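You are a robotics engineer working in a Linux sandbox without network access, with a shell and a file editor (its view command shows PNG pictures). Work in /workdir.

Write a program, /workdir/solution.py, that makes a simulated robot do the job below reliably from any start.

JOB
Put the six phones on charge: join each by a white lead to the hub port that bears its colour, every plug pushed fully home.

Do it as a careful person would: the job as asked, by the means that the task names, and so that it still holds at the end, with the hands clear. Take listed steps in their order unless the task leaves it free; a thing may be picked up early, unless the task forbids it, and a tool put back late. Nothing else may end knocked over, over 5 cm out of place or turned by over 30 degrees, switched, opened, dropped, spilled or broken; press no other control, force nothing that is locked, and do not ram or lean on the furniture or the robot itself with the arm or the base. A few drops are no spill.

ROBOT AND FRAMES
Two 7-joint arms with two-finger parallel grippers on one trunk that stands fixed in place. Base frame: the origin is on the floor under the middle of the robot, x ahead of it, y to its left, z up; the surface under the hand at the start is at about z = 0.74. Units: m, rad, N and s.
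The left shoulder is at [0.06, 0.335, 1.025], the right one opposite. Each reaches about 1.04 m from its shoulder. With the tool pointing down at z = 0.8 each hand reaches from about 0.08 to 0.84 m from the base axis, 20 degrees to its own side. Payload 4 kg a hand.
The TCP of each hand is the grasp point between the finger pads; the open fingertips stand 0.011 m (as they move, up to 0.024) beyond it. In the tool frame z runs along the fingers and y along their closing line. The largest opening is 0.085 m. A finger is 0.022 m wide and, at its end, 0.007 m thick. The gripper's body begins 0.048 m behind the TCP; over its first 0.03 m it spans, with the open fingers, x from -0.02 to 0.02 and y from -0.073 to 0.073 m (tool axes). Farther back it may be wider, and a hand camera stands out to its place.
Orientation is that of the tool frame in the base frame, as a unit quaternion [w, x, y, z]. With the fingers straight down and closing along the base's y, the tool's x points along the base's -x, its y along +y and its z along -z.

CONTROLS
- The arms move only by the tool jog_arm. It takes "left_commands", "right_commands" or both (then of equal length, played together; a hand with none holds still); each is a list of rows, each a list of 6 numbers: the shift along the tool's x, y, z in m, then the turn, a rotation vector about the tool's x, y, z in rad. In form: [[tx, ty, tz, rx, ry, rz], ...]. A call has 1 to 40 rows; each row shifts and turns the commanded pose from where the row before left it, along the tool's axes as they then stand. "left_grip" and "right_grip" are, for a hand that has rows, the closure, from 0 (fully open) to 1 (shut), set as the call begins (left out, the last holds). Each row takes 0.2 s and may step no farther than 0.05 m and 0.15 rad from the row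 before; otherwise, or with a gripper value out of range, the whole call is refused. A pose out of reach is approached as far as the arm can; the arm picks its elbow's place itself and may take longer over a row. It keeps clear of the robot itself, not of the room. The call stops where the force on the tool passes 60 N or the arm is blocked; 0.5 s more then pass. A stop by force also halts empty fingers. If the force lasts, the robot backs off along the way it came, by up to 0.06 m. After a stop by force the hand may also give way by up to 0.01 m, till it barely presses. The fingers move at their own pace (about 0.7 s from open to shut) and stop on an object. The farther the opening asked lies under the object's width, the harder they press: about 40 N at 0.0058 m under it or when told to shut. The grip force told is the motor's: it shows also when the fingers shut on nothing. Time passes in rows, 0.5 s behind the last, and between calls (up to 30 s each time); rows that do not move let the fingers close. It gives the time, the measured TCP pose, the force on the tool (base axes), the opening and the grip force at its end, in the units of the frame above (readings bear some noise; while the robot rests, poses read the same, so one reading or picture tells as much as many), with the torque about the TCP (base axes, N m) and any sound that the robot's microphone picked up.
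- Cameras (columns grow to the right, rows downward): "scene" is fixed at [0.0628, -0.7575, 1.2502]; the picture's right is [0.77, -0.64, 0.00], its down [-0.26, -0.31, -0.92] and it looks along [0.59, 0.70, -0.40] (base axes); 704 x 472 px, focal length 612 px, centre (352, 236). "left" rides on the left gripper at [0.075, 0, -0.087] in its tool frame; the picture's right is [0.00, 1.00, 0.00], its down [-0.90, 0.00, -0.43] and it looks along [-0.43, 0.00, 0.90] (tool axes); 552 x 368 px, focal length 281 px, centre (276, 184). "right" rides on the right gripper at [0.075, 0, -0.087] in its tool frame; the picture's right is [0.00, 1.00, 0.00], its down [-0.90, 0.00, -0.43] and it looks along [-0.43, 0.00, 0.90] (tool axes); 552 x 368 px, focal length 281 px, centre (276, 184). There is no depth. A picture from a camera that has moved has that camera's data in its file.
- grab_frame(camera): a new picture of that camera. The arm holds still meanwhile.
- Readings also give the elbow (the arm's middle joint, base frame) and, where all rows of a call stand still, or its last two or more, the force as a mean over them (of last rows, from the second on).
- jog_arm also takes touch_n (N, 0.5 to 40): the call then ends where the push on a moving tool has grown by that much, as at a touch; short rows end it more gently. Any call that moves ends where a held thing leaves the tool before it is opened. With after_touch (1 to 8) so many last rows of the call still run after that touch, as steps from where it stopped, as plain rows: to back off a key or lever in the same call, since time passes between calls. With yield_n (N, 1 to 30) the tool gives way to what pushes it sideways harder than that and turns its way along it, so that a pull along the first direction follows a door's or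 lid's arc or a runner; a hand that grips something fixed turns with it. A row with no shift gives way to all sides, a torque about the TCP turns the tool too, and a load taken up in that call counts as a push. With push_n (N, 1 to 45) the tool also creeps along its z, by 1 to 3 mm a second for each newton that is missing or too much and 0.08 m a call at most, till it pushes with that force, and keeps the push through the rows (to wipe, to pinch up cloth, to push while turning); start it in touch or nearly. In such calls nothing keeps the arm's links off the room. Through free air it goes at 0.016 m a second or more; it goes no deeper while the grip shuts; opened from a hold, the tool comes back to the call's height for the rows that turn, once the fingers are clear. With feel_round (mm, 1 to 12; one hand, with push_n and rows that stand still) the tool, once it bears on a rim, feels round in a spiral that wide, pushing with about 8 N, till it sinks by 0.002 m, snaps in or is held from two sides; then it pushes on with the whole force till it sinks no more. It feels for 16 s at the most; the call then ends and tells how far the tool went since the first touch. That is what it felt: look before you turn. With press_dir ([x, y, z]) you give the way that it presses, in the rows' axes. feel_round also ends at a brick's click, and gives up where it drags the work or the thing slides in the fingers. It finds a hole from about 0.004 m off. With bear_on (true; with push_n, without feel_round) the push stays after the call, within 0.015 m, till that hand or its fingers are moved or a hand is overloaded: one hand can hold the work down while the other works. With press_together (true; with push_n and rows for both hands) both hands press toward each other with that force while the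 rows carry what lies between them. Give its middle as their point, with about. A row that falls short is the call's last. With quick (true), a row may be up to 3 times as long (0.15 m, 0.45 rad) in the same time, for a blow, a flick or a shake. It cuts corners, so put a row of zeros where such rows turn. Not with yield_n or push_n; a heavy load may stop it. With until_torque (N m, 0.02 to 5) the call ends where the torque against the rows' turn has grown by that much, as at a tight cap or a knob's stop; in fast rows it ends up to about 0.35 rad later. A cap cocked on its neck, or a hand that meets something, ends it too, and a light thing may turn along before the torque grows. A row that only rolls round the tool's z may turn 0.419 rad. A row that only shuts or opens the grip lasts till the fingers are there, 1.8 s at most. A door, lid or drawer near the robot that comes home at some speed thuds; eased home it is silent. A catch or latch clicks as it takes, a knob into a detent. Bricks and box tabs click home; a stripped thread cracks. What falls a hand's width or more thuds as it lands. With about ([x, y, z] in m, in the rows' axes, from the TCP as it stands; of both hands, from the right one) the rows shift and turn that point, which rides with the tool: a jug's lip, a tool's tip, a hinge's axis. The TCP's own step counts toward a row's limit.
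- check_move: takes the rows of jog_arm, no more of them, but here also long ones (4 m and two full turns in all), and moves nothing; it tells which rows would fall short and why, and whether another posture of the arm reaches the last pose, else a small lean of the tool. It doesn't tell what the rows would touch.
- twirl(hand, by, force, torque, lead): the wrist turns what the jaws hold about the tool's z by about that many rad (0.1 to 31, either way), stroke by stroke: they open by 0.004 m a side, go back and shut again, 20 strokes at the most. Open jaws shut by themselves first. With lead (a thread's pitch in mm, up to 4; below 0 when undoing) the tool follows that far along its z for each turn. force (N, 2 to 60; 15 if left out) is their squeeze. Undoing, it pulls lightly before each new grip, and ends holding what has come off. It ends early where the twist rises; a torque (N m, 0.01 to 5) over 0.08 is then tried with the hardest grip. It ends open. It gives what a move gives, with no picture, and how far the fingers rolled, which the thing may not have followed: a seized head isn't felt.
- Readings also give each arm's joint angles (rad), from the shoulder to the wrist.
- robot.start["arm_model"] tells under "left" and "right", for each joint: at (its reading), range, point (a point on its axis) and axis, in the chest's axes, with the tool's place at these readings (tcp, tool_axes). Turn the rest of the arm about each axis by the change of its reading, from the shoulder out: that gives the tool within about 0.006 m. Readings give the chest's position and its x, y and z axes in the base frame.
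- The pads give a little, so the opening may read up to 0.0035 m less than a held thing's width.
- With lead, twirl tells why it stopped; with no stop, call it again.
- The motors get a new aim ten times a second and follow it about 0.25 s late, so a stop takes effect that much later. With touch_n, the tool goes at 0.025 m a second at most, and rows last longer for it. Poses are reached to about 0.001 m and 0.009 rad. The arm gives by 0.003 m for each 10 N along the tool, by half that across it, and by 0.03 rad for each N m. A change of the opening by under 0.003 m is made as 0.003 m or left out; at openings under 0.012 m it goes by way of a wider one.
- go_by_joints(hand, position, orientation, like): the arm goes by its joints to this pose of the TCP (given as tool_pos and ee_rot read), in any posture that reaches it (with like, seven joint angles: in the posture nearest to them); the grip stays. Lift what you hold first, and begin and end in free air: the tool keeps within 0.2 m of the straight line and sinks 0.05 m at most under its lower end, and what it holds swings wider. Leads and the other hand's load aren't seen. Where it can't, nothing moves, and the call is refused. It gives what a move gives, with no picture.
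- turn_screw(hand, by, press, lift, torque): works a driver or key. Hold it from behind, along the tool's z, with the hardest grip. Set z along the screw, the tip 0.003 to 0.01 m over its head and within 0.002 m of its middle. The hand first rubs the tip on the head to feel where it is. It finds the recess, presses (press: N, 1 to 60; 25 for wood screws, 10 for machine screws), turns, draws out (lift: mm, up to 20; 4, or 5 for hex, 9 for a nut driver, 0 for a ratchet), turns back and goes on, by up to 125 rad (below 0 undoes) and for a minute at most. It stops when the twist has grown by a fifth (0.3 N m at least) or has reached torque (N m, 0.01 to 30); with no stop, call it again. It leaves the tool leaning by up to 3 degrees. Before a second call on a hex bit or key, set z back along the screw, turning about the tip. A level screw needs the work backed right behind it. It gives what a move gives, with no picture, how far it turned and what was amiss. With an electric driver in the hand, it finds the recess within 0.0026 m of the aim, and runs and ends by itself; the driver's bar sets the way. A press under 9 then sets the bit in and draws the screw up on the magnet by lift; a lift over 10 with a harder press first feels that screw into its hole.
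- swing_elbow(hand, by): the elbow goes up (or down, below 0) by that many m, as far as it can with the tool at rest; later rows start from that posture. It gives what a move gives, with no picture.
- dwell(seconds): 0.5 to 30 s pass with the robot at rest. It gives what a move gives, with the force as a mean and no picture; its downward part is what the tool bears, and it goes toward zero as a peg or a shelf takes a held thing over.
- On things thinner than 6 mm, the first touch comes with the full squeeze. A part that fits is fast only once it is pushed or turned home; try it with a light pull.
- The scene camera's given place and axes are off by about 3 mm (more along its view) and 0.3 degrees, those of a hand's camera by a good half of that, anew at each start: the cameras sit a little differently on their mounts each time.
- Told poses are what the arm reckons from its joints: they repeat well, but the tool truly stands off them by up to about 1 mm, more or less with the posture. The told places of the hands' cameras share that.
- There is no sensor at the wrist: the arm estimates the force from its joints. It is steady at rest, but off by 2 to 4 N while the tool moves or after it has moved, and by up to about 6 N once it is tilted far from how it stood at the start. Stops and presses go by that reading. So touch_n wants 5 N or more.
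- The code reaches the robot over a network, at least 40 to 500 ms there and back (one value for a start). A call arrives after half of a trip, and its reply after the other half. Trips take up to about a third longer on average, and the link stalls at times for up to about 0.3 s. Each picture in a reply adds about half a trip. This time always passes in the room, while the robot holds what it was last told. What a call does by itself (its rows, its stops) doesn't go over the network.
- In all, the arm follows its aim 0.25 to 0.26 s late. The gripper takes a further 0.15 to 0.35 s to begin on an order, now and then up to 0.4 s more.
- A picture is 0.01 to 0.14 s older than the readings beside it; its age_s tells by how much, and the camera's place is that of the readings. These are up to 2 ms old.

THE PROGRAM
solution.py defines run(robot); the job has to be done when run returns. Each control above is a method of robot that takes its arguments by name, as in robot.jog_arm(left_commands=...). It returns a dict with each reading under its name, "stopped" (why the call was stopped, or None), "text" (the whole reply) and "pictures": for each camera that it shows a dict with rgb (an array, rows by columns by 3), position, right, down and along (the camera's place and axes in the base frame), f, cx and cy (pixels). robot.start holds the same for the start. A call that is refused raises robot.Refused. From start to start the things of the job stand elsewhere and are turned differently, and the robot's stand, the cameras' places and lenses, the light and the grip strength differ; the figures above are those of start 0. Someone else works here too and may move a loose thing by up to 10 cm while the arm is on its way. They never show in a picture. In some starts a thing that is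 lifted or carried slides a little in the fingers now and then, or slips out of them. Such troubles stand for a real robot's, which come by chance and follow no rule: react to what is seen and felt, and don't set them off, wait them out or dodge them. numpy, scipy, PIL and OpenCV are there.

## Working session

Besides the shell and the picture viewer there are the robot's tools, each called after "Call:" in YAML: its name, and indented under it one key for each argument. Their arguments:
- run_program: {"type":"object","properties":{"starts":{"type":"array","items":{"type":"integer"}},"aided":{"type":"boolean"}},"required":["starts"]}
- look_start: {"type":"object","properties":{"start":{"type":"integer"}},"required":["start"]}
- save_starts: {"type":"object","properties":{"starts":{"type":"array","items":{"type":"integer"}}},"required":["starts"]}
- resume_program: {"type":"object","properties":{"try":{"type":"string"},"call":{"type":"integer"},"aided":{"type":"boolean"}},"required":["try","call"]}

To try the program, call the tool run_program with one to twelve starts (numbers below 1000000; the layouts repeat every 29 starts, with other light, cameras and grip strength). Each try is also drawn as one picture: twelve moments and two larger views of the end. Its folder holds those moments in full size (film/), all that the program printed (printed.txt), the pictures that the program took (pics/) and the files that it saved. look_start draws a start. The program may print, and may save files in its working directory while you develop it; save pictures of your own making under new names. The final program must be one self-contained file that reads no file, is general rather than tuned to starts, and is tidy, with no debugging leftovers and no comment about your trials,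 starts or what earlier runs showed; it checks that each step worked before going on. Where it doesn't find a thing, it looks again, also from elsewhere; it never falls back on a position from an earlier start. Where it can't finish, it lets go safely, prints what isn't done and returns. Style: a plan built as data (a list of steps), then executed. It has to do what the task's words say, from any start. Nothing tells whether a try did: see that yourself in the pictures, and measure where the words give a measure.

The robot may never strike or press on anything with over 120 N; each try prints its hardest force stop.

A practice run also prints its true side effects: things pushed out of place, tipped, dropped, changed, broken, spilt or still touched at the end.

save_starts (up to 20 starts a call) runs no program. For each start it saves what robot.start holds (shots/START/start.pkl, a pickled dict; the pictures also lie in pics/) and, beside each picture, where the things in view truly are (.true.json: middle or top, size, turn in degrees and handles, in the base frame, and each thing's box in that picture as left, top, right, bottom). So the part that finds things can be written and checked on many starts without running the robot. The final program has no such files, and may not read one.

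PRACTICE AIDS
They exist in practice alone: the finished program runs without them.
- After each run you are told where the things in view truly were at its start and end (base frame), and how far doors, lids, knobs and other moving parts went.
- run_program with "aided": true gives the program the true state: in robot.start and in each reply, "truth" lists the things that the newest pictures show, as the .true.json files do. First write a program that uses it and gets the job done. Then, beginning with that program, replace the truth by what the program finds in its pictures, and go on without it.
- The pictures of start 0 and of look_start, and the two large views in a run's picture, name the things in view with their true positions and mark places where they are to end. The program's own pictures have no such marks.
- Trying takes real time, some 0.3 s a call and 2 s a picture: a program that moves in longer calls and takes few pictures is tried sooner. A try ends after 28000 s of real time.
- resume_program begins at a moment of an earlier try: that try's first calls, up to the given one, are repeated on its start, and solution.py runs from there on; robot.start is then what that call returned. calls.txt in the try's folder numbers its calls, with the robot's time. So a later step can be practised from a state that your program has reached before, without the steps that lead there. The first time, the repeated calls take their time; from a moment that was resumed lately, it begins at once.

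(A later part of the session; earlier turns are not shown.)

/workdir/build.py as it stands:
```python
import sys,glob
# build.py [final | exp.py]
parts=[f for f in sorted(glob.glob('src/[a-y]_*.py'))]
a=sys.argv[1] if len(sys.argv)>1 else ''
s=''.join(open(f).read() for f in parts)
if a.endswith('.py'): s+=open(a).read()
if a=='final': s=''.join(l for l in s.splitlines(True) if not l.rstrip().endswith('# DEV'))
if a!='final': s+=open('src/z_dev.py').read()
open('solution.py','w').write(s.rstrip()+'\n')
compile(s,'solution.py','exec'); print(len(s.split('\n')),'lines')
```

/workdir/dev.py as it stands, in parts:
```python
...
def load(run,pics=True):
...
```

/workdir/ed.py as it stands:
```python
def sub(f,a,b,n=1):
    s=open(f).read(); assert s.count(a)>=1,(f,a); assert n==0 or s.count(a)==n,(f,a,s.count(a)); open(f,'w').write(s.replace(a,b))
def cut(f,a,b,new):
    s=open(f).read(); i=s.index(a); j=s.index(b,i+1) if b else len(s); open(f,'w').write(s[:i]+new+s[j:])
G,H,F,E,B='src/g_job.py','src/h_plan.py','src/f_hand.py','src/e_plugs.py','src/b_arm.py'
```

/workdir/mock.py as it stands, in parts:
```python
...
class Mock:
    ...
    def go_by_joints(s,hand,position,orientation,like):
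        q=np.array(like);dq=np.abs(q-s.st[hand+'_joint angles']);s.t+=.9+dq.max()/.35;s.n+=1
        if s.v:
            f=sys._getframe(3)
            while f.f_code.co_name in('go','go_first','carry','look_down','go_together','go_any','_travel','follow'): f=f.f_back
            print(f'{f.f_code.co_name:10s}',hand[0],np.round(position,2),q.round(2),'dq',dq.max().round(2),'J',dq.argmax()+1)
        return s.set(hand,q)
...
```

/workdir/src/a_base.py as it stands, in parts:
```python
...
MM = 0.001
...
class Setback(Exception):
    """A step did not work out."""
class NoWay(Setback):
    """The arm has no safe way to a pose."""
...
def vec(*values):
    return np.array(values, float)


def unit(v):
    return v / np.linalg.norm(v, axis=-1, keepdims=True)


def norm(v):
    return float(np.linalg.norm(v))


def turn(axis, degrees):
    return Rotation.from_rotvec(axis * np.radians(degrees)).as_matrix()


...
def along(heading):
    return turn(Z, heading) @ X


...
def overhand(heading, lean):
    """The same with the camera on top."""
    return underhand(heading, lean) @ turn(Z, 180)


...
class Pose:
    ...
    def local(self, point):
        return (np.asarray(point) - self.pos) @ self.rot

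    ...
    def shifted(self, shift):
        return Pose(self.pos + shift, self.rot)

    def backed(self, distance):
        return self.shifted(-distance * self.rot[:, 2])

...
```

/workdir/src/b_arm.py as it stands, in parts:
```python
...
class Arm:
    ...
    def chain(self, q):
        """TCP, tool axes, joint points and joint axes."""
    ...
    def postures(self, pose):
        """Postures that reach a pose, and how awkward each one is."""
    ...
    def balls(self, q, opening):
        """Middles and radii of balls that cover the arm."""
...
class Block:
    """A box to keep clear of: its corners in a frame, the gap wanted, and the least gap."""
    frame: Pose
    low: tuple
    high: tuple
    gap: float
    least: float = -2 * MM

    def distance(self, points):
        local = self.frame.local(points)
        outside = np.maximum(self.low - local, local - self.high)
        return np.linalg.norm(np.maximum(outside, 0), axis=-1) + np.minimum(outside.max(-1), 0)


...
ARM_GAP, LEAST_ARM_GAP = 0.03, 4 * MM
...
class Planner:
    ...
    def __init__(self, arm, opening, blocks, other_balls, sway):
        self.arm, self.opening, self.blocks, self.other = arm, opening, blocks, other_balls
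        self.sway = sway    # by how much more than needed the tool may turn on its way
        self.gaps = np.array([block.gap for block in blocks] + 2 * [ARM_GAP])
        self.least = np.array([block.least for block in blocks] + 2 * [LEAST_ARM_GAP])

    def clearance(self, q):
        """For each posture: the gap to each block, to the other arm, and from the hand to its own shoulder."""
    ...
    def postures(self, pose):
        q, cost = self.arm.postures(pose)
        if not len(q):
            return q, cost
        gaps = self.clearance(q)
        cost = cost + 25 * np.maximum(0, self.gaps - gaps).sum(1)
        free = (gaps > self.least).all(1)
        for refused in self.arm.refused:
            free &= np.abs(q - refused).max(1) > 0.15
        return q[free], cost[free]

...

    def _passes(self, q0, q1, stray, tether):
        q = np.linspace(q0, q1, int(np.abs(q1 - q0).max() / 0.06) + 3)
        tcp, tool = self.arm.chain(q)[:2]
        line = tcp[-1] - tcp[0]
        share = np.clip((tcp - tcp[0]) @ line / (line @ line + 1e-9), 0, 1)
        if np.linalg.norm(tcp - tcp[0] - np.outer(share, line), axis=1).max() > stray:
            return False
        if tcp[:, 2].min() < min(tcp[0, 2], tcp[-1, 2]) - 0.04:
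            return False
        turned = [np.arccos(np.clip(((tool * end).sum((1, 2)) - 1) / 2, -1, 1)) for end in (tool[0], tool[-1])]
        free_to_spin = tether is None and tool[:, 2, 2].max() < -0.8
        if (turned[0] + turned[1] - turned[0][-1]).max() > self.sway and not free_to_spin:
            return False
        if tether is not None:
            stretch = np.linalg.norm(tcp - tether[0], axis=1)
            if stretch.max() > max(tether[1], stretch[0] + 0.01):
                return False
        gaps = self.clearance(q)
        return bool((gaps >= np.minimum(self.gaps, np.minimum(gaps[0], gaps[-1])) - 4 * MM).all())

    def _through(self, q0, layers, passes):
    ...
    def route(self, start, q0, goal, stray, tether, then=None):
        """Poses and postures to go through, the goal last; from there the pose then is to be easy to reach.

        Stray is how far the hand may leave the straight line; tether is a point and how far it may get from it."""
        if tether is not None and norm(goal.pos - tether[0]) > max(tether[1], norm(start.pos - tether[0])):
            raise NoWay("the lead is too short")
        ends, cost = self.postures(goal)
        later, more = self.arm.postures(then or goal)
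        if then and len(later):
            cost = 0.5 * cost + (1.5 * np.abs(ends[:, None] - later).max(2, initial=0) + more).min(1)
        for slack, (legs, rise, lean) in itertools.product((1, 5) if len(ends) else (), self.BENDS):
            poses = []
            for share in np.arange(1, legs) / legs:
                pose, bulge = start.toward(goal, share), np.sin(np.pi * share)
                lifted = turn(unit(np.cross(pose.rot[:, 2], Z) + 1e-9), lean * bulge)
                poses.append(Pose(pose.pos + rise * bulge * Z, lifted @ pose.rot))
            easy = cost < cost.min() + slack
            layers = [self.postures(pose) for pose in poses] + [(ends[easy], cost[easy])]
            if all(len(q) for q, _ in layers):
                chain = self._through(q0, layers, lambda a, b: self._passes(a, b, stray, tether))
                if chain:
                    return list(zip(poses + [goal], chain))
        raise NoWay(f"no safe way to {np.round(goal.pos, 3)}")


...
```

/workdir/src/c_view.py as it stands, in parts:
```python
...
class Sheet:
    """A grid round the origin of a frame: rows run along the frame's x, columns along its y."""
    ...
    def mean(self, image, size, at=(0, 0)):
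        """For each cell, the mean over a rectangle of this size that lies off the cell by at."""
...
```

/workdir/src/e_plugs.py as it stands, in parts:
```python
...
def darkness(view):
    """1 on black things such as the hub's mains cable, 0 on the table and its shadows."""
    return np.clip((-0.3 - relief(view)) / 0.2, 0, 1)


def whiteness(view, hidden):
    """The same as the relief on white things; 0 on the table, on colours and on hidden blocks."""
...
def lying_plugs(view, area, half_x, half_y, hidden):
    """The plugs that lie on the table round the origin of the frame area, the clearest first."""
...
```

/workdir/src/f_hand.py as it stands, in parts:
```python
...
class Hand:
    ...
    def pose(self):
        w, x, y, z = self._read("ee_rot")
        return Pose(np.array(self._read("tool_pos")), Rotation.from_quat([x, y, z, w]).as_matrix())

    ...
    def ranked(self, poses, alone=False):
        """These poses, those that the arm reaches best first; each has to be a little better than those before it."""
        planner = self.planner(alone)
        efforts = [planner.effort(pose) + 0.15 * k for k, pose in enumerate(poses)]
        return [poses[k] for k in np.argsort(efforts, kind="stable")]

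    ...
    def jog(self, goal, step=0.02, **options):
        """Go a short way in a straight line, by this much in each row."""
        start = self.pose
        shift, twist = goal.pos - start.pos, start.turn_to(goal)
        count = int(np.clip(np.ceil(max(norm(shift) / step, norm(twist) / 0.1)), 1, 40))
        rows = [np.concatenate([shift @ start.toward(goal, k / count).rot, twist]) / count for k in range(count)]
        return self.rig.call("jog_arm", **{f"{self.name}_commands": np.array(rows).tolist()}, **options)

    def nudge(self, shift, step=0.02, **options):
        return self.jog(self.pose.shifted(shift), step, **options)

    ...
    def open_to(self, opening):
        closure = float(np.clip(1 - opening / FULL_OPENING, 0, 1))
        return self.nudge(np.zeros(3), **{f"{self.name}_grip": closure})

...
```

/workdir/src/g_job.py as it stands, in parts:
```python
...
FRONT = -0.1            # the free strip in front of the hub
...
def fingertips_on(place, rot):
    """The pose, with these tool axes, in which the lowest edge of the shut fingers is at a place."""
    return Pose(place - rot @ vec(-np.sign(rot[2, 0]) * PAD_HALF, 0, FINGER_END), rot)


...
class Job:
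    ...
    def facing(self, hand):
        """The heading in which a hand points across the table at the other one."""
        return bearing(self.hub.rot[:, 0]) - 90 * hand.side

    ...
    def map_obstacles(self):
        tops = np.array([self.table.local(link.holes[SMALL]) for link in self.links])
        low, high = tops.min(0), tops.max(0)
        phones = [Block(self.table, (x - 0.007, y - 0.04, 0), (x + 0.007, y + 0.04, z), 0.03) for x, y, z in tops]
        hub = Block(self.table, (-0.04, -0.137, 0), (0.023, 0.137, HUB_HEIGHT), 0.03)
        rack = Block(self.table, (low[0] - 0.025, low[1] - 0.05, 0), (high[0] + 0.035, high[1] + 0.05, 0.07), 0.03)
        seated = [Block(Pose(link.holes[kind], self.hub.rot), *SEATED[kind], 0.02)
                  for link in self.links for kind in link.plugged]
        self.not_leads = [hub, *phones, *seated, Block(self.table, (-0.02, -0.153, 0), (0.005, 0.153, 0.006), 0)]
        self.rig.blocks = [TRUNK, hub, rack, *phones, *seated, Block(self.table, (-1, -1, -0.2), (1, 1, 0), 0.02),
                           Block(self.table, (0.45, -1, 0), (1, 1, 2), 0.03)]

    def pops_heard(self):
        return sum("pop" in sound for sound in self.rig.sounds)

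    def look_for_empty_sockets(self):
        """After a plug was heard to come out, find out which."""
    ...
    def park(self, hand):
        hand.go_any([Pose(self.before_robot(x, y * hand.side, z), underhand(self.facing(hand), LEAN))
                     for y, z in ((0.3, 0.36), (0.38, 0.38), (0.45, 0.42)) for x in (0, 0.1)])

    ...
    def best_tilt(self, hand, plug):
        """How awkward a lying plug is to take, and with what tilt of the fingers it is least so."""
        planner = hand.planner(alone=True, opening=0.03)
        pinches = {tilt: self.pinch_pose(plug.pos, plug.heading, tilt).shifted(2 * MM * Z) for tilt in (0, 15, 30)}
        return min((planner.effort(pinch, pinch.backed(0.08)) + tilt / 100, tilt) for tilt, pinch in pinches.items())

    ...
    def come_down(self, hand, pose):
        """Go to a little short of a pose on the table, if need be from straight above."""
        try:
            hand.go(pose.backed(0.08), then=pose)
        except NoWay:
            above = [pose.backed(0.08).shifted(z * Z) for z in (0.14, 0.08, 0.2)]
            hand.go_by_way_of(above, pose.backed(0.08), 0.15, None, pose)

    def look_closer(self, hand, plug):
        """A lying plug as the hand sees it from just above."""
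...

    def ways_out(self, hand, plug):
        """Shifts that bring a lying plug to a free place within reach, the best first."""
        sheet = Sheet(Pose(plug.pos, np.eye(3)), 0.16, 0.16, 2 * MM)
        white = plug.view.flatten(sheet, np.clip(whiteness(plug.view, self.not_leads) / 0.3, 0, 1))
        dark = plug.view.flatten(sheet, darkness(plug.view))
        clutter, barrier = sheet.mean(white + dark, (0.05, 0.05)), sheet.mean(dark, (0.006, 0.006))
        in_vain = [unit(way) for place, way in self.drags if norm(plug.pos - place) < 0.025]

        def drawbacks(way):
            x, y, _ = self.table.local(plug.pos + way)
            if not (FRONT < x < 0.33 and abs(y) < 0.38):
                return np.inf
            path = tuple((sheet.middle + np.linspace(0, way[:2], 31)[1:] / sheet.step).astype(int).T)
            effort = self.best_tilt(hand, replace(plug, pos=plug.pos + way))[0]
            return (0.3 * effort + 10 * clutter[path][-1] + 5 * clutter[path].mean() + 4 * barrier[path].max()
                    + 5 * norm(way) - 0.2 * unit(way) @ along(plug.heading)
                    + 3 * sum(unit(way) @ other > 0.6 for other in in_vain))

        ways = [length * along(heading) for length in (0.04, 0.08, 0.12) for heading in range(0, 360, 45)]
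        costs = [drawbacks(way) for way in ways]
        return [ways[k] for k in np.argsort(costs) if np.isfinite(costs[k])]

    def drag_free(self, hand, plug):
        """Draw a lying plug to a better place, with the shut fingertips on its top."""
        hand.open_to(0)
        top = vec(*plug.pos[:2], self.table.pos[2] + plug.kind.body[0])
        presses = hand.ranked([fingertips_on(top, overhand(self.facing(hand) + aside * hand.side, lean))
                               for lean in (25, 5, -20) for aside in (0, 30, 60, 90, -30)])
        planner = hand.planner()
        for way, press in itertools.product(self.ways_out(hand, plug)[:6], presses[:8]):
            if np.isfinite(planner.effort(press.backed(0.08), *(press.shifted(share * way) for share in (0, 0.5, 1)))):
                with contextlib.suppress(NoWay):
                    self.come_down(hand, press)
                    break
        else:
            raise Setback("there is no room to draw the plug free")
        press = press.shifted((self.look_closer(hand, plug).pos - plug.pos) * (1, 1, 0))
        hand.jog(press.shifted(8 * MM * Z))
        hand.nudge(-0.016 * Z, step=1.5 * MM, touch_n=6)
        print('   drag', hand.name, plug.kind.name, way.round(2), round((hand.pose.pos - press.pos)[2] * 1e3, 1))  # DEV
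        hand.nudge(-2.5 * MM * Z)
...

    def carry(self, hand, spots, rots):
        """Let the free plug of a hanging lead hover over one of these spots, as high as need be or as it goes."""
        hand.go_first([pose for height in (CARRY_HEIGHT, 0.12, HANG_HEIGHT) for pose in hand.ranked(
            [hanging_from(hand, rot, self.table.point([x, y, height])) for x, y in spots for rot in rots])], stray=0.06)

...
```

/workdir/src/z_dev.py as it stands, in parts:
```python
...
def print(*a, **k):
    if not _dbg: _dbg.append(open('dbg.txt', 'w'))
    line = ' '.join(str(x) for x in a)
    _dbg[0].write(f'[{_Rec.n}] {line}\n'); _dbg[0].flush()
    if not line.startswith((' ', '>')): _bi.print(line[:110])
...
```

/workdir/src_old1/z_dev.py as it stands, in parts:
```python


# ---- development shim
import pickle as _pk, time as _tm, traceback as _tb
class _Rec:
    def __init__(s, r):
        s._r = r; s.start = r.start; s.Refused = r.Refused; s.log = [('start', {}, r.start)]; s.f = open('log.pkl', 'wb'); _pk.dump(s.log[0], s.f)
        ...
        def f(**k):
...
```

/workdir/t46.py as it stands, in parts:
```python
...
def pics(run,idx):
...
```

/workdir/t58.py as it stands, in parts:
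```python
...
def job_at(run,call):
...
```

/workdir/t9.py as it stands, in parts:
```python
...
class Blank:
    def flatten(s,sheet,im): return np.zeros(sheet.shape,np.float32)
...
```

```bash
cd /workdir && export OMP_NUM_THREADS=1 && cat > t59.py <<'EOF'
from t58 import *
run=sys.argv[1];c=int(sys.argv[2]);h=sys.argv[3]
j=job_at(run,c-1);H=getattr(j.rig,h);q0=H.joints;q1=getattr(job_at(run,c).rig,h).joints
q=np.linspace(q0,q1,9);m,r=H.arm.balls(q,H.opening);tcp,tool=H.arm.chain(q)[:2]
for k in range(9):
    loc=j.table.local(m[k]);low=loc[:,2]-r<.26;i=np.argmin(np.where(low,loc[:,1]-r,9))
    print(j.table.local(tcp[k]).round(3),tool[k][:,2].round(2),'nearest ball',i,loc[i].round(3),r[i])
EOF
python3 t59.py 029_start14 318 left; python3 t59.py 029_start14 319 left; python3 - <<'EOF'
from t46 import *
L=load('runs/029_start14',False)
for i in (309,314,320):
    print(i,[ (x['name'],x['centre'],x.get('size')) for x in L[i][2]['truth'] if 'lead' in x['name'] and x['centre'][1]>-.1])
EOF
```

```text
[0.149 0.252 0.245] [ 0.49 -0.04 -0.87] nearest ball 20 [0.133 0.226 0.266] 0.016
[0.197 0.254 0.251] [ 0.61 -0.03 -0.79] nearest ball 20 [0.179 0.227 0.27 ] 0.016
[0.23  0.245 0.257] [ 0.69 -0.06 -0.72] nearest ball 20 [0.21  0.219 0.274] 0.016
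[0.247 0.227 0.258] [ 0.73 -0.12 -0.67] nearest ball 20 [0.225 0.203 0.274] 0.016
[0.25  0.208 0.25 ] [ 0.73 -0.19 -0.66] nearest ball 20 [0.225 0.185 0.267] 0.016
[0.238 0.194 0.234] [ 0.68 -0.23 -0.69] nearest ball 18 [0.189 0.163 0.271] 0.021
[0.216 0.193 0.212] [ 0.61 -0.24 -0.75] nearest ball 18 [0.169 0.162 0.253] 0.021
[0.186 0.21  0.19 ] [ 0.52 -0.18 -0.83] nearest ball 18 [0.144 0.176 0.233] 0.021
[0.153 0.245 0.175] [ 0.43 -0.07 -0.9 ] nearest ball 18 [0.118 0.205 0.219] 0.021
[0.153 0.245 0.175] [ 0.43 -0.07 -0.9 ] nearest ball 18 [0.118 0.205 0.219] 0.021
[0.154 0.237 0.164] [ 0.38 -0.07 -0.92] nearest ball 18 [0.12  0.197 0.209] 0.021
[0.155 0.231 0.153] [ 0.32 -0.07 -0.94] nearest ball 18 [0.122 0.192 0.2  ] 0.021
[0.154 0.227 0.143] [ 0.26 -0.06 -0.96] nearest ball 18 [0.123 0.188 0.191] 0.021
[0.154 0.225 0.133] [ 0.21 -0.06 -0.98] nearest ball 18 [0.125 0.186 0.182] 0.021
[0.154 0.225 0.124] [ 0.15 -0.04 -0.99] nearest ball 18 [0.127 0.186 0.175] 0.021
[0.154 0.228 0.117] [ 0.1  -0.03 -0.99] nearest ball 18 [0.129 0.188 0.168] 0.021
[0.155 0.232 0.11 ] [ 0.05 -0.02 -1.  ] nearest ball 12 [0.185 0.188 0.278] 0.025
[0.156 0.237 0.105] [-0. -0. -1.] nearest ball 12 [0.195 0.191 0.27 ] 0.025
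309 [('white charging lead', [0.54, 0.03, 0.842], None), ('large lead plug', [0.422, 0.005, 0.793], [0.016, 0.008, 0.04]), ('small lead plug', [0.562, -0.012, 0.929], [0.012, 0.007, 0.036]), ('white charging lead', [0.528, 0.014, 0.863], None), ('large lead plug', [0.423, -0.037, 0.793], [0.016, 0.008, 0.04]), ('small lead plug', [0.5, -0.012, 0.907], [0.012, 0.007, 0.036]), ('white charging lead', [0.448, 0.184, 0.742], None), ('large lead plug', [0.578, 0.139, 0.744], [0.016, 0.008, 0.04]), ('small lead plug', [0.541, 0.118, 0.743], [0.012, 0.007, 0.036])]
314 [('white charging lead', [0.54, 0.03, 0.842], None), ('large lead plug', [0.422, 0.005, 0.793], [0.016, 0.008, 0.04]), ('small lead plug', [0.562, -0.012, 0.929], [0.012, 0.007, 0.036]), ('white charging lead', [0.528, 0.014, 0.863], None), ('large lead plug', [0.423, -0.037, 0.793], [0.016, 0.008, 0.04]), ('small lead plug', [0.5, -0.012, 0.907], [0.012, 0.007, 0.036]), ('white charging lead', [0.448, 0.184, 0.742], None), ('large lead plug', [0.578, 0.139, 0.744], [0.016, 0.008, 0.04]), ('small lead plug', [0.541, 0.118, 0.743], [0.012, 0.007, 0.036])]
320 [('white charging lead', [0.544, 0.037, 0.766], None), ('large lead plug', [0.422, 0.005, 0.793], [0.016, 0.008, 0.04]), ('small lead plug', [0.613, -0.068, 0.747], [0.012, 0.007, 0.036]), ('white charging lead', [0.528, 0.013, 0.861], None), ('large lead plug', [0.422, -0.037, 0.793], [0.016, 0.008, 0.04]), ('small lead plug', [0.5, -0.012, 0.907], [0.012, 0.007, 0.036]), ('white charging lead', [0.448, 0.184, 0.742], None), ('large lead plug', [0.578, 0.139, 0.744], [0.016, 0.008, 0.04]), ('small lead plug', [0.541, 0.118, 0.743], [0.012, 0.007, 0.036])]
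```

```bash
cd /workdir && python3 - <<'EOF'
import cv2,glob,numpy as np
a=cv2.imread('runs/029_start14/film/06_688s.png');b=cv2.imread(sorted(glob.glob('runs/029_start23/film/*.png'))[-1]);c=cv2.imread(sorted(glob.glob('runs/029_start28/film/*.png'))[-1])
print(a.shape);cv2.imwrite('v/m1.png',np.hstack([a,b]))
EOF
```

```text
(400, 640, 3)
```

View /workdir/v/m1.png

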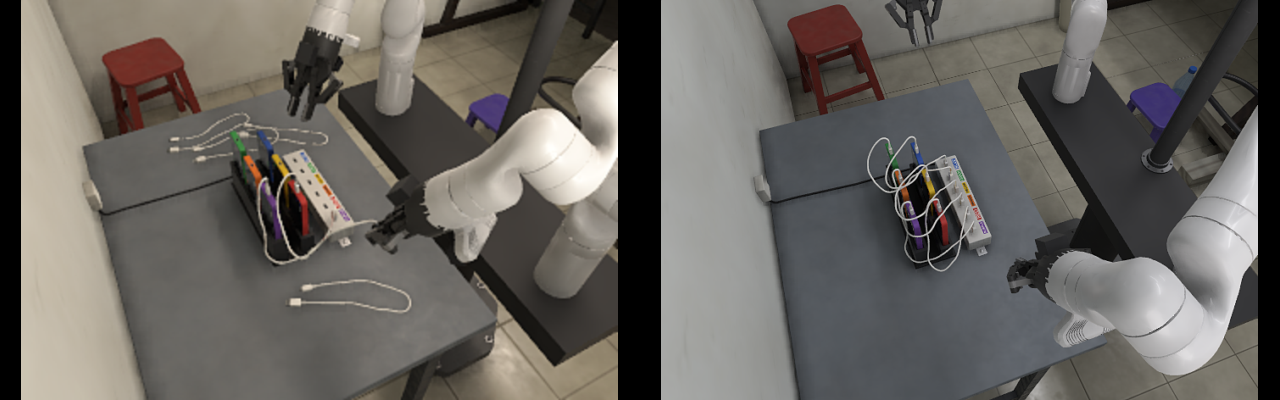

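```bash
cd /workdir && export OMP_NUM_THREADS=1 && sed -n 314,322p runs/029_start14/calls.txt | cut -c1-250; python3 - <<'EOF'
from dev import *
L=load('runs/029_start14',False)
print(sum(isinstance(r,str) for n,k,r in L[:318]))
k=L[318][1];print(L[318][2]['text'][:700]);print(L[317][2]['t'],L[318][2]['t'])
open('solution.py','w').write(f"def run(robot):\n    r=robot.go_by_joints(**{k!r})\n    print(r.get('heard'))\n")
EOF
```

```text
314 763.6 s go_by_joints
315 765.7 s jog_arm
316 768.9 s go_by_joints
317 775.9 s go_by_joints
318 778.5 s go_by_joints
319 779.0 s grab_frame
320 781.0 s jog_arm
321 782.1 s jog_arm
322 785.0 s jog_arm
1
t: 775.9
left_tool_pos: [0.5735, 0.1462, 0.9125]
left_ee_rot: [0.003, 0.964, -0.146, 0.222]
left_ft_force: [-0.6, 0.1, -1.1]
left_moment: [-0.04, -0.3, -0.04]
left_width: 0.0275
left_grasp_force: 0.0
left_joint angles: [0.923, 0.524, 0.75, 1.883, -0.641, 0.476, 0.497]
left_elbow: [0.1951, 0.1629, 1.387]
right_tool_pos: [0.4223, -0.2982, 1.0977]
right_ee_rot: [0.212, -0.674, 0.675, 0.212]
right_ft_force: [0.0, 1.4, -1.9]
right_moment: [-0.18, -0.01, -0.16]
right_width: 0.0245
right_grasp_force: 0.0
right_joint angles: [1.859, -0.374, 1.962, 1.662, -0.265, 1.415, -1.405]
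right_elbow: [0.1161, -0.4679, 1.419]
chest position: [0.0, -0.0002, 1.025]
chest axes: [[1.0, 0.0, 0.0], [0.0, 1.0, 0.0], [
768.9 775.9
```

Call:
resume_program:
  try: "029_start14"
  call: 316

```text
start 14: the program ran to its end; ended at 775 s after 1 calls; force stops 0; side effects: none; picture: runs/030_start14/film.png
truly, at the start (base frame, m): white charging lead middle [0.571, 0.194, 0.744]; large lead plug middle [0.665, 0.19, 0.744], turned -54.0 degrees; small lead plug middle [0.69, 0.157, 0.743], turned -54.0 degrees; white charging lead middle [0.474, 0.222, 0.742]; large lead plug middle [0.601, 0.239, 0.744], turned -91.0 degrees; small lead plug middle [0.6, 0.198, 0.743], turned -92.0 degrees; white charging lead middle [0.447, 0.179, 0.743]; large lead plug middle [0.579, 0.138, 0.744], turned -109.0 degrees; small lead plug middle [0.541, 0.118, 0.743], turned -103.0 degrees; white charging lead middle [0.499, -0.368, 0.743]; large lead plug middle [0.625, -0.352, 0.744], turned -95.0 degrees; small lead plug middle [0.621, -0.394, 0.743], turned -95.0 degrees; white charging lead middle [0.376, -0.337, 0.742]; large lead plug middle [0.491, -0.393, 0.744], turned -125.0 degrees; small lead plug middle [0.467, -0.427, 0.743], turned -125.0 degrees; white charging lead middle [0.549, -0.447, 0.742]
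truly, at the end (base frame, m): white charging lead middle [0.54, 0.03, 0.842]; large lead plug middle [0.422, 0.005, 0.793], turned -90.0 degrees; small lead plug middle [0.562, -0.012, 0.929], turned -89.0 degrees; white charging lead middle [0.527, 0.014, 0.863]; large lead plug middle [0.422, -0.037, 0.793], turned -90.0 degrees; small lead plug middle [0.5, -0.012, 0.907], turned -87.0 degrees; white charging lead middle [0.448, 0.184, 0.742]; large lead plug middle [0.578, 0.139, 0.744], turned -114.0 degrees; small lead plug middle [0.541, 0.118, 0.743], turned -103.0 degrees; white charging lead middle [0.499, -0.368, 0.743]; large lead plug middle [0.625, -0.352, 0.744], turned -95.0 degrees; small lead plug middle [0.621, -0.394, 0.743], turned -95.0 degrees; white charging lead middle [0.376, -0.337, 0.742]; large lead plug middle [0.491, -0.393, 0.744], turned -125.0 degrees; small lead plug middle [0.467, -0.427, 0.743], turned -125.0 degrees; white charging lead middle [0.549, -0.447, 0.742]
None
```

```bash
cd /workdir && ls runs/030_start14/film && python3 build.py && python3 - <<'EOF'
import cv2,glob,numpy as np
F=sorted(glob.glob('runs/030_start14/film/*.png'))
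ims=[cv2.resize(cv2.imread(f)[40:340,150:500],None,fx=1.1,fy=1.1) for f in F]
print(len(ims));ims=(ims+ims[-1:]*8)[:8] if len(ims)<8 else [ims[int(k)] for k in np.linspace(0,len(ims)-1,8)]
cv2.imwrite('v/m1.png',np.vstack([np.hstack(ims[:4]),np.hstack(ims[4:])]))
EOF
```

```text
00_0s.png
01_44s.png
02_77s.png
03_103s.png
04_143s.png
05_181s.png
06_258s.png
07_323s.png
08_399s.png
09_496s.png
10_646s.png
11_775s.png
2096 lines
12
```

```bash
cd /workdir && cat src/c_view.py; sed -n 1,60p src/d_site.py
```

```text
# ---------------------------------------------------------------- pictures

class View:
    """A picture, with the camera that took it from the point eye."""

    def __init__(self, shot, eye):
        self.rgb = shot["rgb"].astype(np.float32)
        self.grey = self.rgb @ np.float32([0.5, 0.35, 0.15])
        self.axes = np.array([shot["right"], shot["down"], shot["along"]])
        self.eye = eye
        self.lens = np.array([[shot["f"], 0, shot["cx"] - 0.5], [0, shot["f"], shot["cy"] - 0.5], [0, 0, 1]])

    def edge_ways(self):
        """For each pixel a vector at twice the angle of the slope there; its length is near 1 on any clear edge."""
        smooth = cv2.GaussianBlur(self.rgb, (0, 0), 0.7)
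        slope = cv2.Sobel(smooth, -1, 1, 0) + 1j * cv2.Sobel(smooth, -1, 0, 1)
        power = (np.abs(slope) ** 2).sum(2)
        scale = np.maximum(power, 0.5 * cv2.dilate(power, np.ones((3, 3)))) + 3 * np.percentile(power, 40) + 30
        ways = (slope ** 2).sum(2) / scale
        return np.dstack([ways.real, ways.imag]).astype(np.float32)

    def project(self, points):
        seen = (np.asarray(points) - self.eye) @ (self.lens @ self.axes).T
        return seen[..., :2] / seen[..., 2:]

    def sees(self, point, border=6):
        pixel, size = self.project(point), vec(*self.grey.shape[::-1])
        return (point - self.eye) @ self.axes[2] > 0 and (pixel > border).all() and (pixel < size - border).all()

    def sample(self, pixels):
        u, v = np.moveaxis(pixels.astype(np.float32), -1, 0)
        return cv2.remap(self.rgb, u, v, cv2.INTER_CUBIC, borderMode=cv2.BORDER_REPLICATE)

    def flatten(self, sheet, image=None):
        """The picture as if painted on a sheet; black where the sheet is out of view."""
        rays = np.column_stack([sheet.step * sheet.frame.rot[:, 1], sheet.step * sheet.frame.rot[:, 0],
                                sheet.point(0, 0) - self.eye])
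        return cv2.warpPerspective(self.rgb if image is None else image, self.lens @ self.axes @ rays,
                                   sheet.shape[::-1], flags=cv2.INTER_LINEAR | cv2.WARP_INVERSE_MAP)


class Sheet:
    """A grid round the origin of a frame: rows run along the frame's x, columns along its y."""

    def __init__(self, frame, half_x, half_y, step):
        self.frame, self.step = frame, step
        self.middle = np.round(vec(half_x, half_y) / step).astype(int)
        self.shape = tuple(int(n) for n in 2 * self.middle + 1)

    def point(self, row, column):
        return self.frame.point(np.append((vec(row, column) - self.middle) * self.step, 0))

    def mean(self, image, size, at=(0, 0)):
        """For each cell, the mean over a rectangle of this size that lies off the cell by at."""
        def comb(length):
            cells = length / self.step
            reach = int(np.ceil(cells / 2 - 0.5))
            weights = np.clip(cells / 2 + 0.5 - np.abs(np.arange(-reach, reach + 1)), 0, 1)
            return (weights / weights.sum()).astype(np.float32)
        means = cv2.sepFilter2D(image, -1, comb(size[1]), comb(size[0]))
        if at == (0, 0):
            return means
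        shift = np.float32([[1, 0, -at[1] / self.step], [0, 1, -at[0] / self.step]])
        return cv2.warpAffine(means, shift, self.shape[::-1])

    def only_middle(self, score, reach):
        """The score with all that lies farther than reach from the origin made worthless."""
        steps = int(reach / self.step)
        window = tuple(slice(middle - steps, middle + steps + 1) for middle in self.middle)
        kept = np.full(self.shape, score.min())
        kept[window] = score[window]
        return kept

    def peak(self, score):
        """The place and the height of the highest score."""
        row, column = np.unravel_index(score.argmax(), score.shape)
        shifts = []
        for line, k in ((score[:, column], row), (score[row], column)):
            a, b, c = line[k - 1:k + 2] if 0 < k < len(line) - 1 else (0, 1, 0)
            shifts.append(0.5 * (c - a) / max(2 * b - a - c, 1e-9))
        return self.point(row + shifts[0], column + shifts[1]), float(score[row, column])


def meeting_point(views, points):
    """Where the lines from the cameras through these points meet, and by how much they miss."""
    across = [np.eye(3) - np.outer(d, d) for d in (unit(p - view.eye) for view, p in zip(views, points))]
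    spot = np.linalg.solve(sum(across), sum(m @ view.eye for m, view in zip(across, views)))
    return spot, max(norm(m @ (spot - view.eye)) for m, view in zip(across, views))


def saturation(rgb):
    return (rgb.max(-1) - rgb.min(-1)) / (rgb.max(-1) + 25)


def seek_edges(view, starts, ends, brighter, reach, trust=1.0):
    """Look across short stretches for an edge that, with this much trust, is brighter on the side of these points.

    Gives the pixel where each edge was found, its normal, and how steep it is."""
    a, b = view.project(starts), view.project(ends)
    middle = (a + b) / 2
    normal = unit(b - a) @ np.array([[0.0, 1], [-1, 0]])
    normal *= np.sign(((view.project(brighter) - middle) * normal).sum(1))[:, None]
    steps = np.arange(-reach - 0.75, reach + 0.76, 0.25)
    profile = np.mean([view.sample((middle + share * (b - a))[:, None] + steps[:, None] * normal[:, None])
                       for share in (-0.4, -0.2, 0, 0.2, 0.4)], 0)
    change = profile[:, 6:] - profile[:, :-6]
    slope = np.sqrt((change ** 2).mean(2)) * np.where(change.sum(2) > 0, 1, 1 - np.reshape(trust, (-1, 1)))
    before, top, after = slope[:, :-2], slope[:, 1:-1], slope[:, 2:]
    crests = top * ((top >= before) & (top >= after))
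    best = (np.sqrt(crests) * np.exp(-0.5 * (steps[4:-4] / reach) ** 2)).argmax(1)
    before, top, after, crest = (part[np.arange(len(best)), best] for part in (before, top, after, crests))
    nudge = np.clip(0.5 * (after - before) / np.maximum(2 * top - before - after, 1e-6), -1, 1)
    return middle + (steps[best + 4] + 0.25 * nudge)[:, None] * normal, normal, crest


def stretches(start, end, count):
    """A line cut into equal stretches: their starts and their ends."""
    cuts = np.linspace(start, end, count + 1)
    return cuts[:-1], cuts[1:]


def find_mount(shot, tool):
    """The camera's place in the tool frame, from the grey strips on the sides of the open fingers.

    Where they don't show clearly, it is the place that the camera is meant to have."""
    inner, outer, rear = 44.35 * MM, 49.52 * MM, -26.06 * MM
    pieces, brighter = [], []
    for side in (1, -1):
        for start, end, count in (((inner, rear + 0.002), (inner, rear + 0.03), 8),
                                  ((outer, rear + 0.002), (outer, rear + 0.02), 5),
                                  ((inner + 0.0008, rear), (outer - 0.0008, rear), 3)):
            pieces.append(stretches(*(vec(PAD_HALF, side * y, z) for y, z in (start, end)), count))
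            brighter += [vec(PAD_HALF, side * (inner + outer) / 2, rear + 0.015)] * count
    starts, ends = (tool.point(np.vstack(part)) for part in zip(*pieces))
    view = View(shot, tool.point(CAMERA))

    def misses(shift):
        view.eye = tool.point(CAMERA + shift * MM)
        return ((view.project((starts + ends) / 2) - pixels) * normals).sum(1)

    shift = np.zeros(3)
    for reach in (12, 5, 2):
        view.eye = tool.point(CAMERA + shift * MM)
        pixels, normals, _ = seek_edges(view, starts, ends, tool.point(brighter), reach)
        shift = least_squares(misses, shift, loss="cauchy", f_scale=reach / 4).x
    return CAMERA + shift * MM if np.median(np.abs(misses(shift))) < 0.4 else CAMERA


# ---------------------------------------------------------------- the hub and the phones

TABLE_ABOUT = 0.74
HUB_HEIGHT = 0.041
PORT_PITCH = 0.042
PORT_ROW = (np.arange(6) - 2.5) * PORT_PITCH
LABEL_SIZE, LABEL_OFF = (0.010, 0.034), -0.026
HUES = {"red": 0, "orange": 25, "yellow": 50, "green": 130, "blue": 222, "purple": 272}


@dataclass(frozen=True)
class Kind:
    """A kind of plug. Sizes are thickness, width and length: x, y and z of the plug's own frame,
    whose origin is the middle of the body's front face and whose z points to the tip."""
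    name: str
    body: tuple
    tip: tuple
    hole: tuple


LARGE = Kind("large", (0.008, 0.016, 0.021), (0.0045, 0.012, 0.009), (0.006, 0.0135))
SMALL = Kind("small", (0.0065, 0.0124, 0.0195), (0.0026, 0.0082, 0.0066), (0.0035, 0.0094))
SMALL_FLAT = replace(SMALL, body=(0.0124, 0.0065, 0.0195))      # the same, taken by its flat faces


@dataclass
class Link:
    """A phone and the port of its colour: where the socket for each kind of plug is, and which kinds are in."""
    colour: str
    holes: dict
    plugged: set = field(default_factory=set)


def find_hub(view):
    """The frame of the hub's top, from its row of coloured labels on white; None if it is not in view."""
    colour = saturation(view.rgb)
    white = np.clip(view.rgb.min(2) / (0.8 * np.percentile(view.grey, 99)), 0, 1)
    best = (0.33, None)
    for heading in sorted(range(-30, 31, 3), key=abs):
        sheet = Sheet(Pose(vec(0.5, 0, TABLE_ABOUT + HUB_HEIGHT), turn(Z, heading)), 0.4, 0.55, 2 * MM)
        flat_colour, flat_white = view.flatten(sheet, colour), view.flatten(sheet, white)
        label = sheet.mean(flat_colour, LABEL_SIZE, (LABEL_OFF, 0))
        beside = sheet.mean(flat_colour, LABEL_SIZE, (LABEL_OFF / 2, 0))
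        top = np.minimum(*(sheet.mean(flat_white, (0.008, 0.04), (x, 0)) for x in (-0.011, 0.011)))
        port = np.sqrt(np.maximum(label - beside, 0)) * top
        row = sum(sheet.mean(port, (sheet.step, sheet.step), (0, y)) for y in PORT_ROW) / len(PORT_ROW)
        place, score = sheet.peak(row)
        if score > best[0]:
            best = (score, Pose(place, sheet.frame.rot))
    return best[1]


def spot_hole(view, near, kind, reach):
    """The middle of a socket for this kind of plug, in the plane of the frame near; None if it doesn't show.

    A socket is darker than its rim on all four sides; less so from afar, where the picture blurs it."""
    if not view.sees(near.pos, 12):
        return None
    depth, width = kind.hole
    band = 0.7 * MM
```

```bash
cd /workdir && export OMP_NUM_THREADS=1 OPENBLAS_NUM_THREADS=1 && rm -rf src_old5 && cp -r src src_old5 && python3 - <<'EOF'
from ed import *
# ---- planner: loops of plugged leads are avoided where that is possible
sub(B,'''    """A box to keep clear of: its corners in a frame, the gap wanted, and the least gap."""''',
'''    """A box to keep clear of: its corners in a frame, the gap wanted, and the least gap.

    One without a least gap holds only slack cords; the arm goes round it where it can."""''')
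sub(B,'''        self.least = np.array([block.least for block in blocks] + 2 * [LEAST_ARM_GAP])
''','''        self.least = np.array([block.least for block in blocks] + 2 * [LEAST_ARM_GAP])
        self.hard = np.isfinite(self.least)
''')
sub(B,"cost = cost + 25 * np.maximum(0, self.gaps - gaps).sum(1)","cost = cost + 25 * np.maximum(0, self.gaps - gaps)[:, self.hard].sum(1)")
sub(B,"def _passes(self, q0, q1, stray, tether):","def _passes(self, q0, q1, stray, tether, wary):")
sub(B,'''        return bool((gaps >= np.minimum(self.gaps, np.minimum(gaps[0], gaps[-1])) - 4 * MM).all())
''','''        clear = (gaps >= np.minimum(self.gaps, np.minimum(gaps[0], gaps[-1])) - 4 * MM).all(0)
        return bool(clear[self.hard | wary].all())
''')
sub(B,'''        later, more = self.arm.postures(then or goal)
''','''        if not len(ends):
            raise NoWay(f"{np.round(goal.pos, 3)} is out of reach")
        later, more = self.arm.postures(then or goal)
''')
sub(B,'''        for slack, (legs, rise, lean) in itertools.product((1, 5) if len(ends) else (), self.BENDS):
''','''        to_cords = self.clearance(np.array([q0, ends[cost.argmin()]]))[:, ~self.hard]
        wariness = (True, False) if to_cords.size and to_cords.min() > -0.02 else (False,)
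        for wary, slack, (legs, rise, lean) in itertools.product(wariness, (1, 5), self.BENDS):
''')
sub(B,"lambda a, b: self._passes(a, b, stray, tether))","lambda a, b: self._passes(a, b, stray, tether, wary))")
sub(G,'''                           Block(self.table, (0.45, -1, 0), (1, 1, 2), 0.03)]
''','''                           Block(self.table, (0.45, -1, 0), (1, 1, 2), 0.03)]
        if seated:
            nearest = min(self.table.local(block.frame.pos)[1] for block in seated)
            corners = (-0.02, nearest - 0.03, 0), (high[0] + 0.07, high[1] + 0.07, high[2] + 0.07)
            self.rig.blocks.append(Block(self.table, *corners, 0.02, -np.inf))
''')

# ---- dragging
cut(G,'    def ways_out(self','    def carry(self','''    def ways_out(self, hand, plug):
        """Shifts that bring a lying plug to a free place within reach, the best first.

        They lead over nothing black, since the hub's mains cable would stop the plug."""
        sheet = Sheet(Pose(plug.pos, turn(Z, plug.heading)), 0.16, 0.16, 2 * MM)
        white = plug.view.flatten(sheet, np.clip(whiteness(plug.view, self.not_leads) / 0.3, 0, 1))
        dark = plug.view.flatten(sheet, darkness(plug.view))
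        row, column = sheet.middle
        white[row - 14:row + 11, column - 5:column + 6] = 0
        clutter, barrier = sheet.mean(white + dark, (0.05, 0.05)), sheet.mean(dark, (0.004, 0.004))
        crowding = sum(sheet.mean(white + 3 * dark, (0.026, 0.011), (0, side * (plug.kind.body[1] / 2 + 0.0075)))
                       for side in (1, -1))
        in_vain = [unit(way) for place, way in self.drags if norm(plug.pos - place) < 0.015]

        def drawbacks(way):
            x, y, _ = self.table.local(plug.pos + way)
            steps = np.linspace(0, (way @ sheet.frame.rot)[:2] / sheet.step, 61)
            path = tuple(np.round(sheet.middle + steps).astype(int).T)
            if not (FRONT < x < 0.33 and abs(y) < 0.38) or barrier[path].max() > 0.6:
                return np.inf
            effort = self.best_tilt(hand, replace(plug, pos=plug.pos + way))[0]
            return (0.3 * effort + 3 * crowding[path][-1] + 5 * clutter[path][-1] + 5 * clutter[path].mean()
                    + 4 * barrier[path].max() + 8 * abs(norm(way) - 0.05) - 0.2 * unit(way) @ along(plug.heading)
                    + 3 * sum(unit(way) @ other > 0.6 for other in in_vain))

        ways = [length * along(heading) for length in (0.025, 0.05, 0.08, 0.12) for heading in range(0, 360, 30)]
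        costs = [drawbacks(way) for way in ways]
        ways_out.costs = sorted(costs)  # DEV
        return [ways[k] for k in np.argsort(costs) if np.isfinite(costs[k])]

    def drag_free(self, hand, plug):
        """Draw a lying plug to a better place, with the shut fingertips on its top."""
        hand.open_to(0)
        top = vec(*plug.pos[:2], self.table.pos[2] + plug.kind.body[0])
        presses = hand.ranked([fingertips_on(top, overhand(self.facing(hand) + aside * hand.side, lean))
                               for lean in (25, 5, 40, -20) for aside in (0, 30, 60, 90, -30)])
        planner = hand.planner()
        presses = [press for press in presses if np.isfinite(planner.effort(press, press.backed(0.08)))]
        for way, press in itertools.product(self.ways_out(hand, plug)[:16], presses):
            if np.isfinite(planner.effort(press.shifted(way))) and np.isfinite(planner.effort(press.shifted(way / 2))):
                with contextlib.suppress(NoWay):
                    self.come_down(hand, press)
                    break
                presses.remove(press)
        else:
            raise Setback("there is no room to draw the plug free")
        press = press.shifted((self.look_closer(hand, plug).pos - plug.pos) * (1, 1, 0))
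        hand.jog(press.shifted(8 * MM * Z))
        hand.nudge(-0.016 * Z, step=1.5 * MM, touch_n=6)
        print('   drag', hand.name, plug.kind.name, way.round(2), round((hand.pose.pos - press.pos)[2] * 1e3, 1))  # DEV
        hand.nudge(-2.5 * MM * Z)
        self.drags.append((plug.pos, way))
        hand.nudge(way, step=4 * MM, touch_n=15)
        hand.jog(hand.pose.backed(0.08))
        self.bare.clear()

''')
sub(G,'''                    break
                presses.remove(press)
''','''                    break
''')
sub(G,"        ways_out.costs = sorted(costs)  # DEV\n","        self.costs = sorted(costs)  # DEV\n")
EOF
cat >> t58.py <<'EOF'
EOF
cat > t60.py <<'EOF'
from t58 import *
import dev
dev.print=lambda *a,**k: builtins.print(*a)
for run,call,pic,h,at in (('029_start29',891,887,'right',(.22,-.12)),('029_start29',959,955,'right',(.22,-.12)),('029_start34',831,827,'left',(.22,.08))):
    j=job_at(run,call);v=pics(run,[pic])[0];R=getattr(j.rig,h)
    P=lying_plugs(v,j.table.shifted(vec(*at,0)),.1,.1,j.not_leads)
    for p in P:
        j=job_at(run,call);R=getattr(j.rig,h);j.park(R.other)
        w=j.ways_out(R,p);builtins.print(p.kind.name,j.table.local(p.pos),[(*x[:2].round(3).tolist(),round(float(c),1)) for x,c in zip(w[:9],j.costs)])
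        j.look_closer=lambda h,p:p;j.rig.robot.touch=1;t=time.time()
        try: j.drag_free(R,p)
        except Setback as e: builtins.print('  ',e)
        builtins.print('   time',round(time.time()-t,1))
EOF
python3 t60.py
```

```text
   heard snap go_by_joints 1.0
large [ 0.2253 -0.0989  0.005 ] [(0.08, 0.0, 0.9), (0.069, 0.04, 1.2), (0.06, 0.104, 2.3), (0.104, -0.06, 3.1), (0.013, -0.022, 3.2), (0.069, -0.04, 3.9), (-0.0, -0.05, 5.0), (-0.0, -0.025, 5.6), (0.025, -0.043, 8.3)]
   heard snap go_by_joints 6.5
   drag right large [ 0.01 -0.02  0.  ] -2.2
   time 2.6
   heard snap go_by_joints 1.0
small [ 0.2276 -0.1454  0.005 ] [(0.069, 0.04, 1.3), (0.043, 0.025, 1.7), (0.06, 0.104, 1.9), (0.022, 0.012, 2.8), (0.0, 0.025, 5.2), (-0.012, 0.022, 5.3), (0.0, 0.05, 5.8), (0.025, 0.0, 6.6), (0.08, 0.0, 6.6)]
   heard snap go_by_joints 8.7
   drag right small [0.07 0.04 0.  ] -2.2
   time 1.3
   heard snap go_by_joints 0.9
large [ 0.2262 -0.1271  0.005 ] [(0.069, 0.04, 1.1), (0.08, 0.0, 1.5), (0.05, 0.0, 1.7), (0.06, 0.104, 2.1), (0.0, 0.05, 2.2), (0.0, 0.025, 2.9), (0.043, -0.025, 4.3)]
   heard snap go_by_joints 6.4
   drag right large [0.   0.05 0.  ] -2.2
   time 1.4
   heard snap go_by_joints 0.9
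small [ 0.2283 -0.1476  0.005 ] [(0.08, 0.0, 6.9), (0.05, 0.0, 7.1), (0.025, 0.0, 8.2), (-0.025, 0.0, 8.6)]
   heard snap go_by_joints 8.7
   drag right small [0.08 0.   0.  ] -2.2
   time 0.7
   heard snap go_by_joints 1.0
large [0.2179 0.0989 0.005 ] [(0.025, 0.043, 0.2), (0.043, 0.025, 0.3), (0.05, 0.0, 0.4), (0.04, 0.069, 0.5), (0.025, 0.0, 0.7), (0.069, 0.04, 0.7), (0.08, 0.0, 0.8), (0.013, 0.022, 0.8), (0.0, 0.08, 0.8)]
   heard snap go_by_joints 7.3
   heard snap go_by_joints 10.4
   heard snap go_by_joints 13.5
   drag left large [0.03 0.04 0.  ] -2.2
   time 2.5
   heard snap go_by_joints 1.0
small [0.2287 0.0584 0.005 ] [(0.025, 0.0, 0.4), (0.05, 0.0, 0.5), (0.043, -0.025, 0.6), (0.043, 0.025, 0.6), (0.022, 0.012, 0.6), (0.08, 0.0, 0.7), (0.069, 0.04, 0.8), (0.022, -0.013, 0.8), (0.069, -0.04, 0.8)]
   heard snap go_by_joints 8.2
   heard snap go_by_joints 11.8
   heard snap go_by_joints 14.2
   drag left small [0.02 0.   0.  ] -2.2
   time 6.1
```

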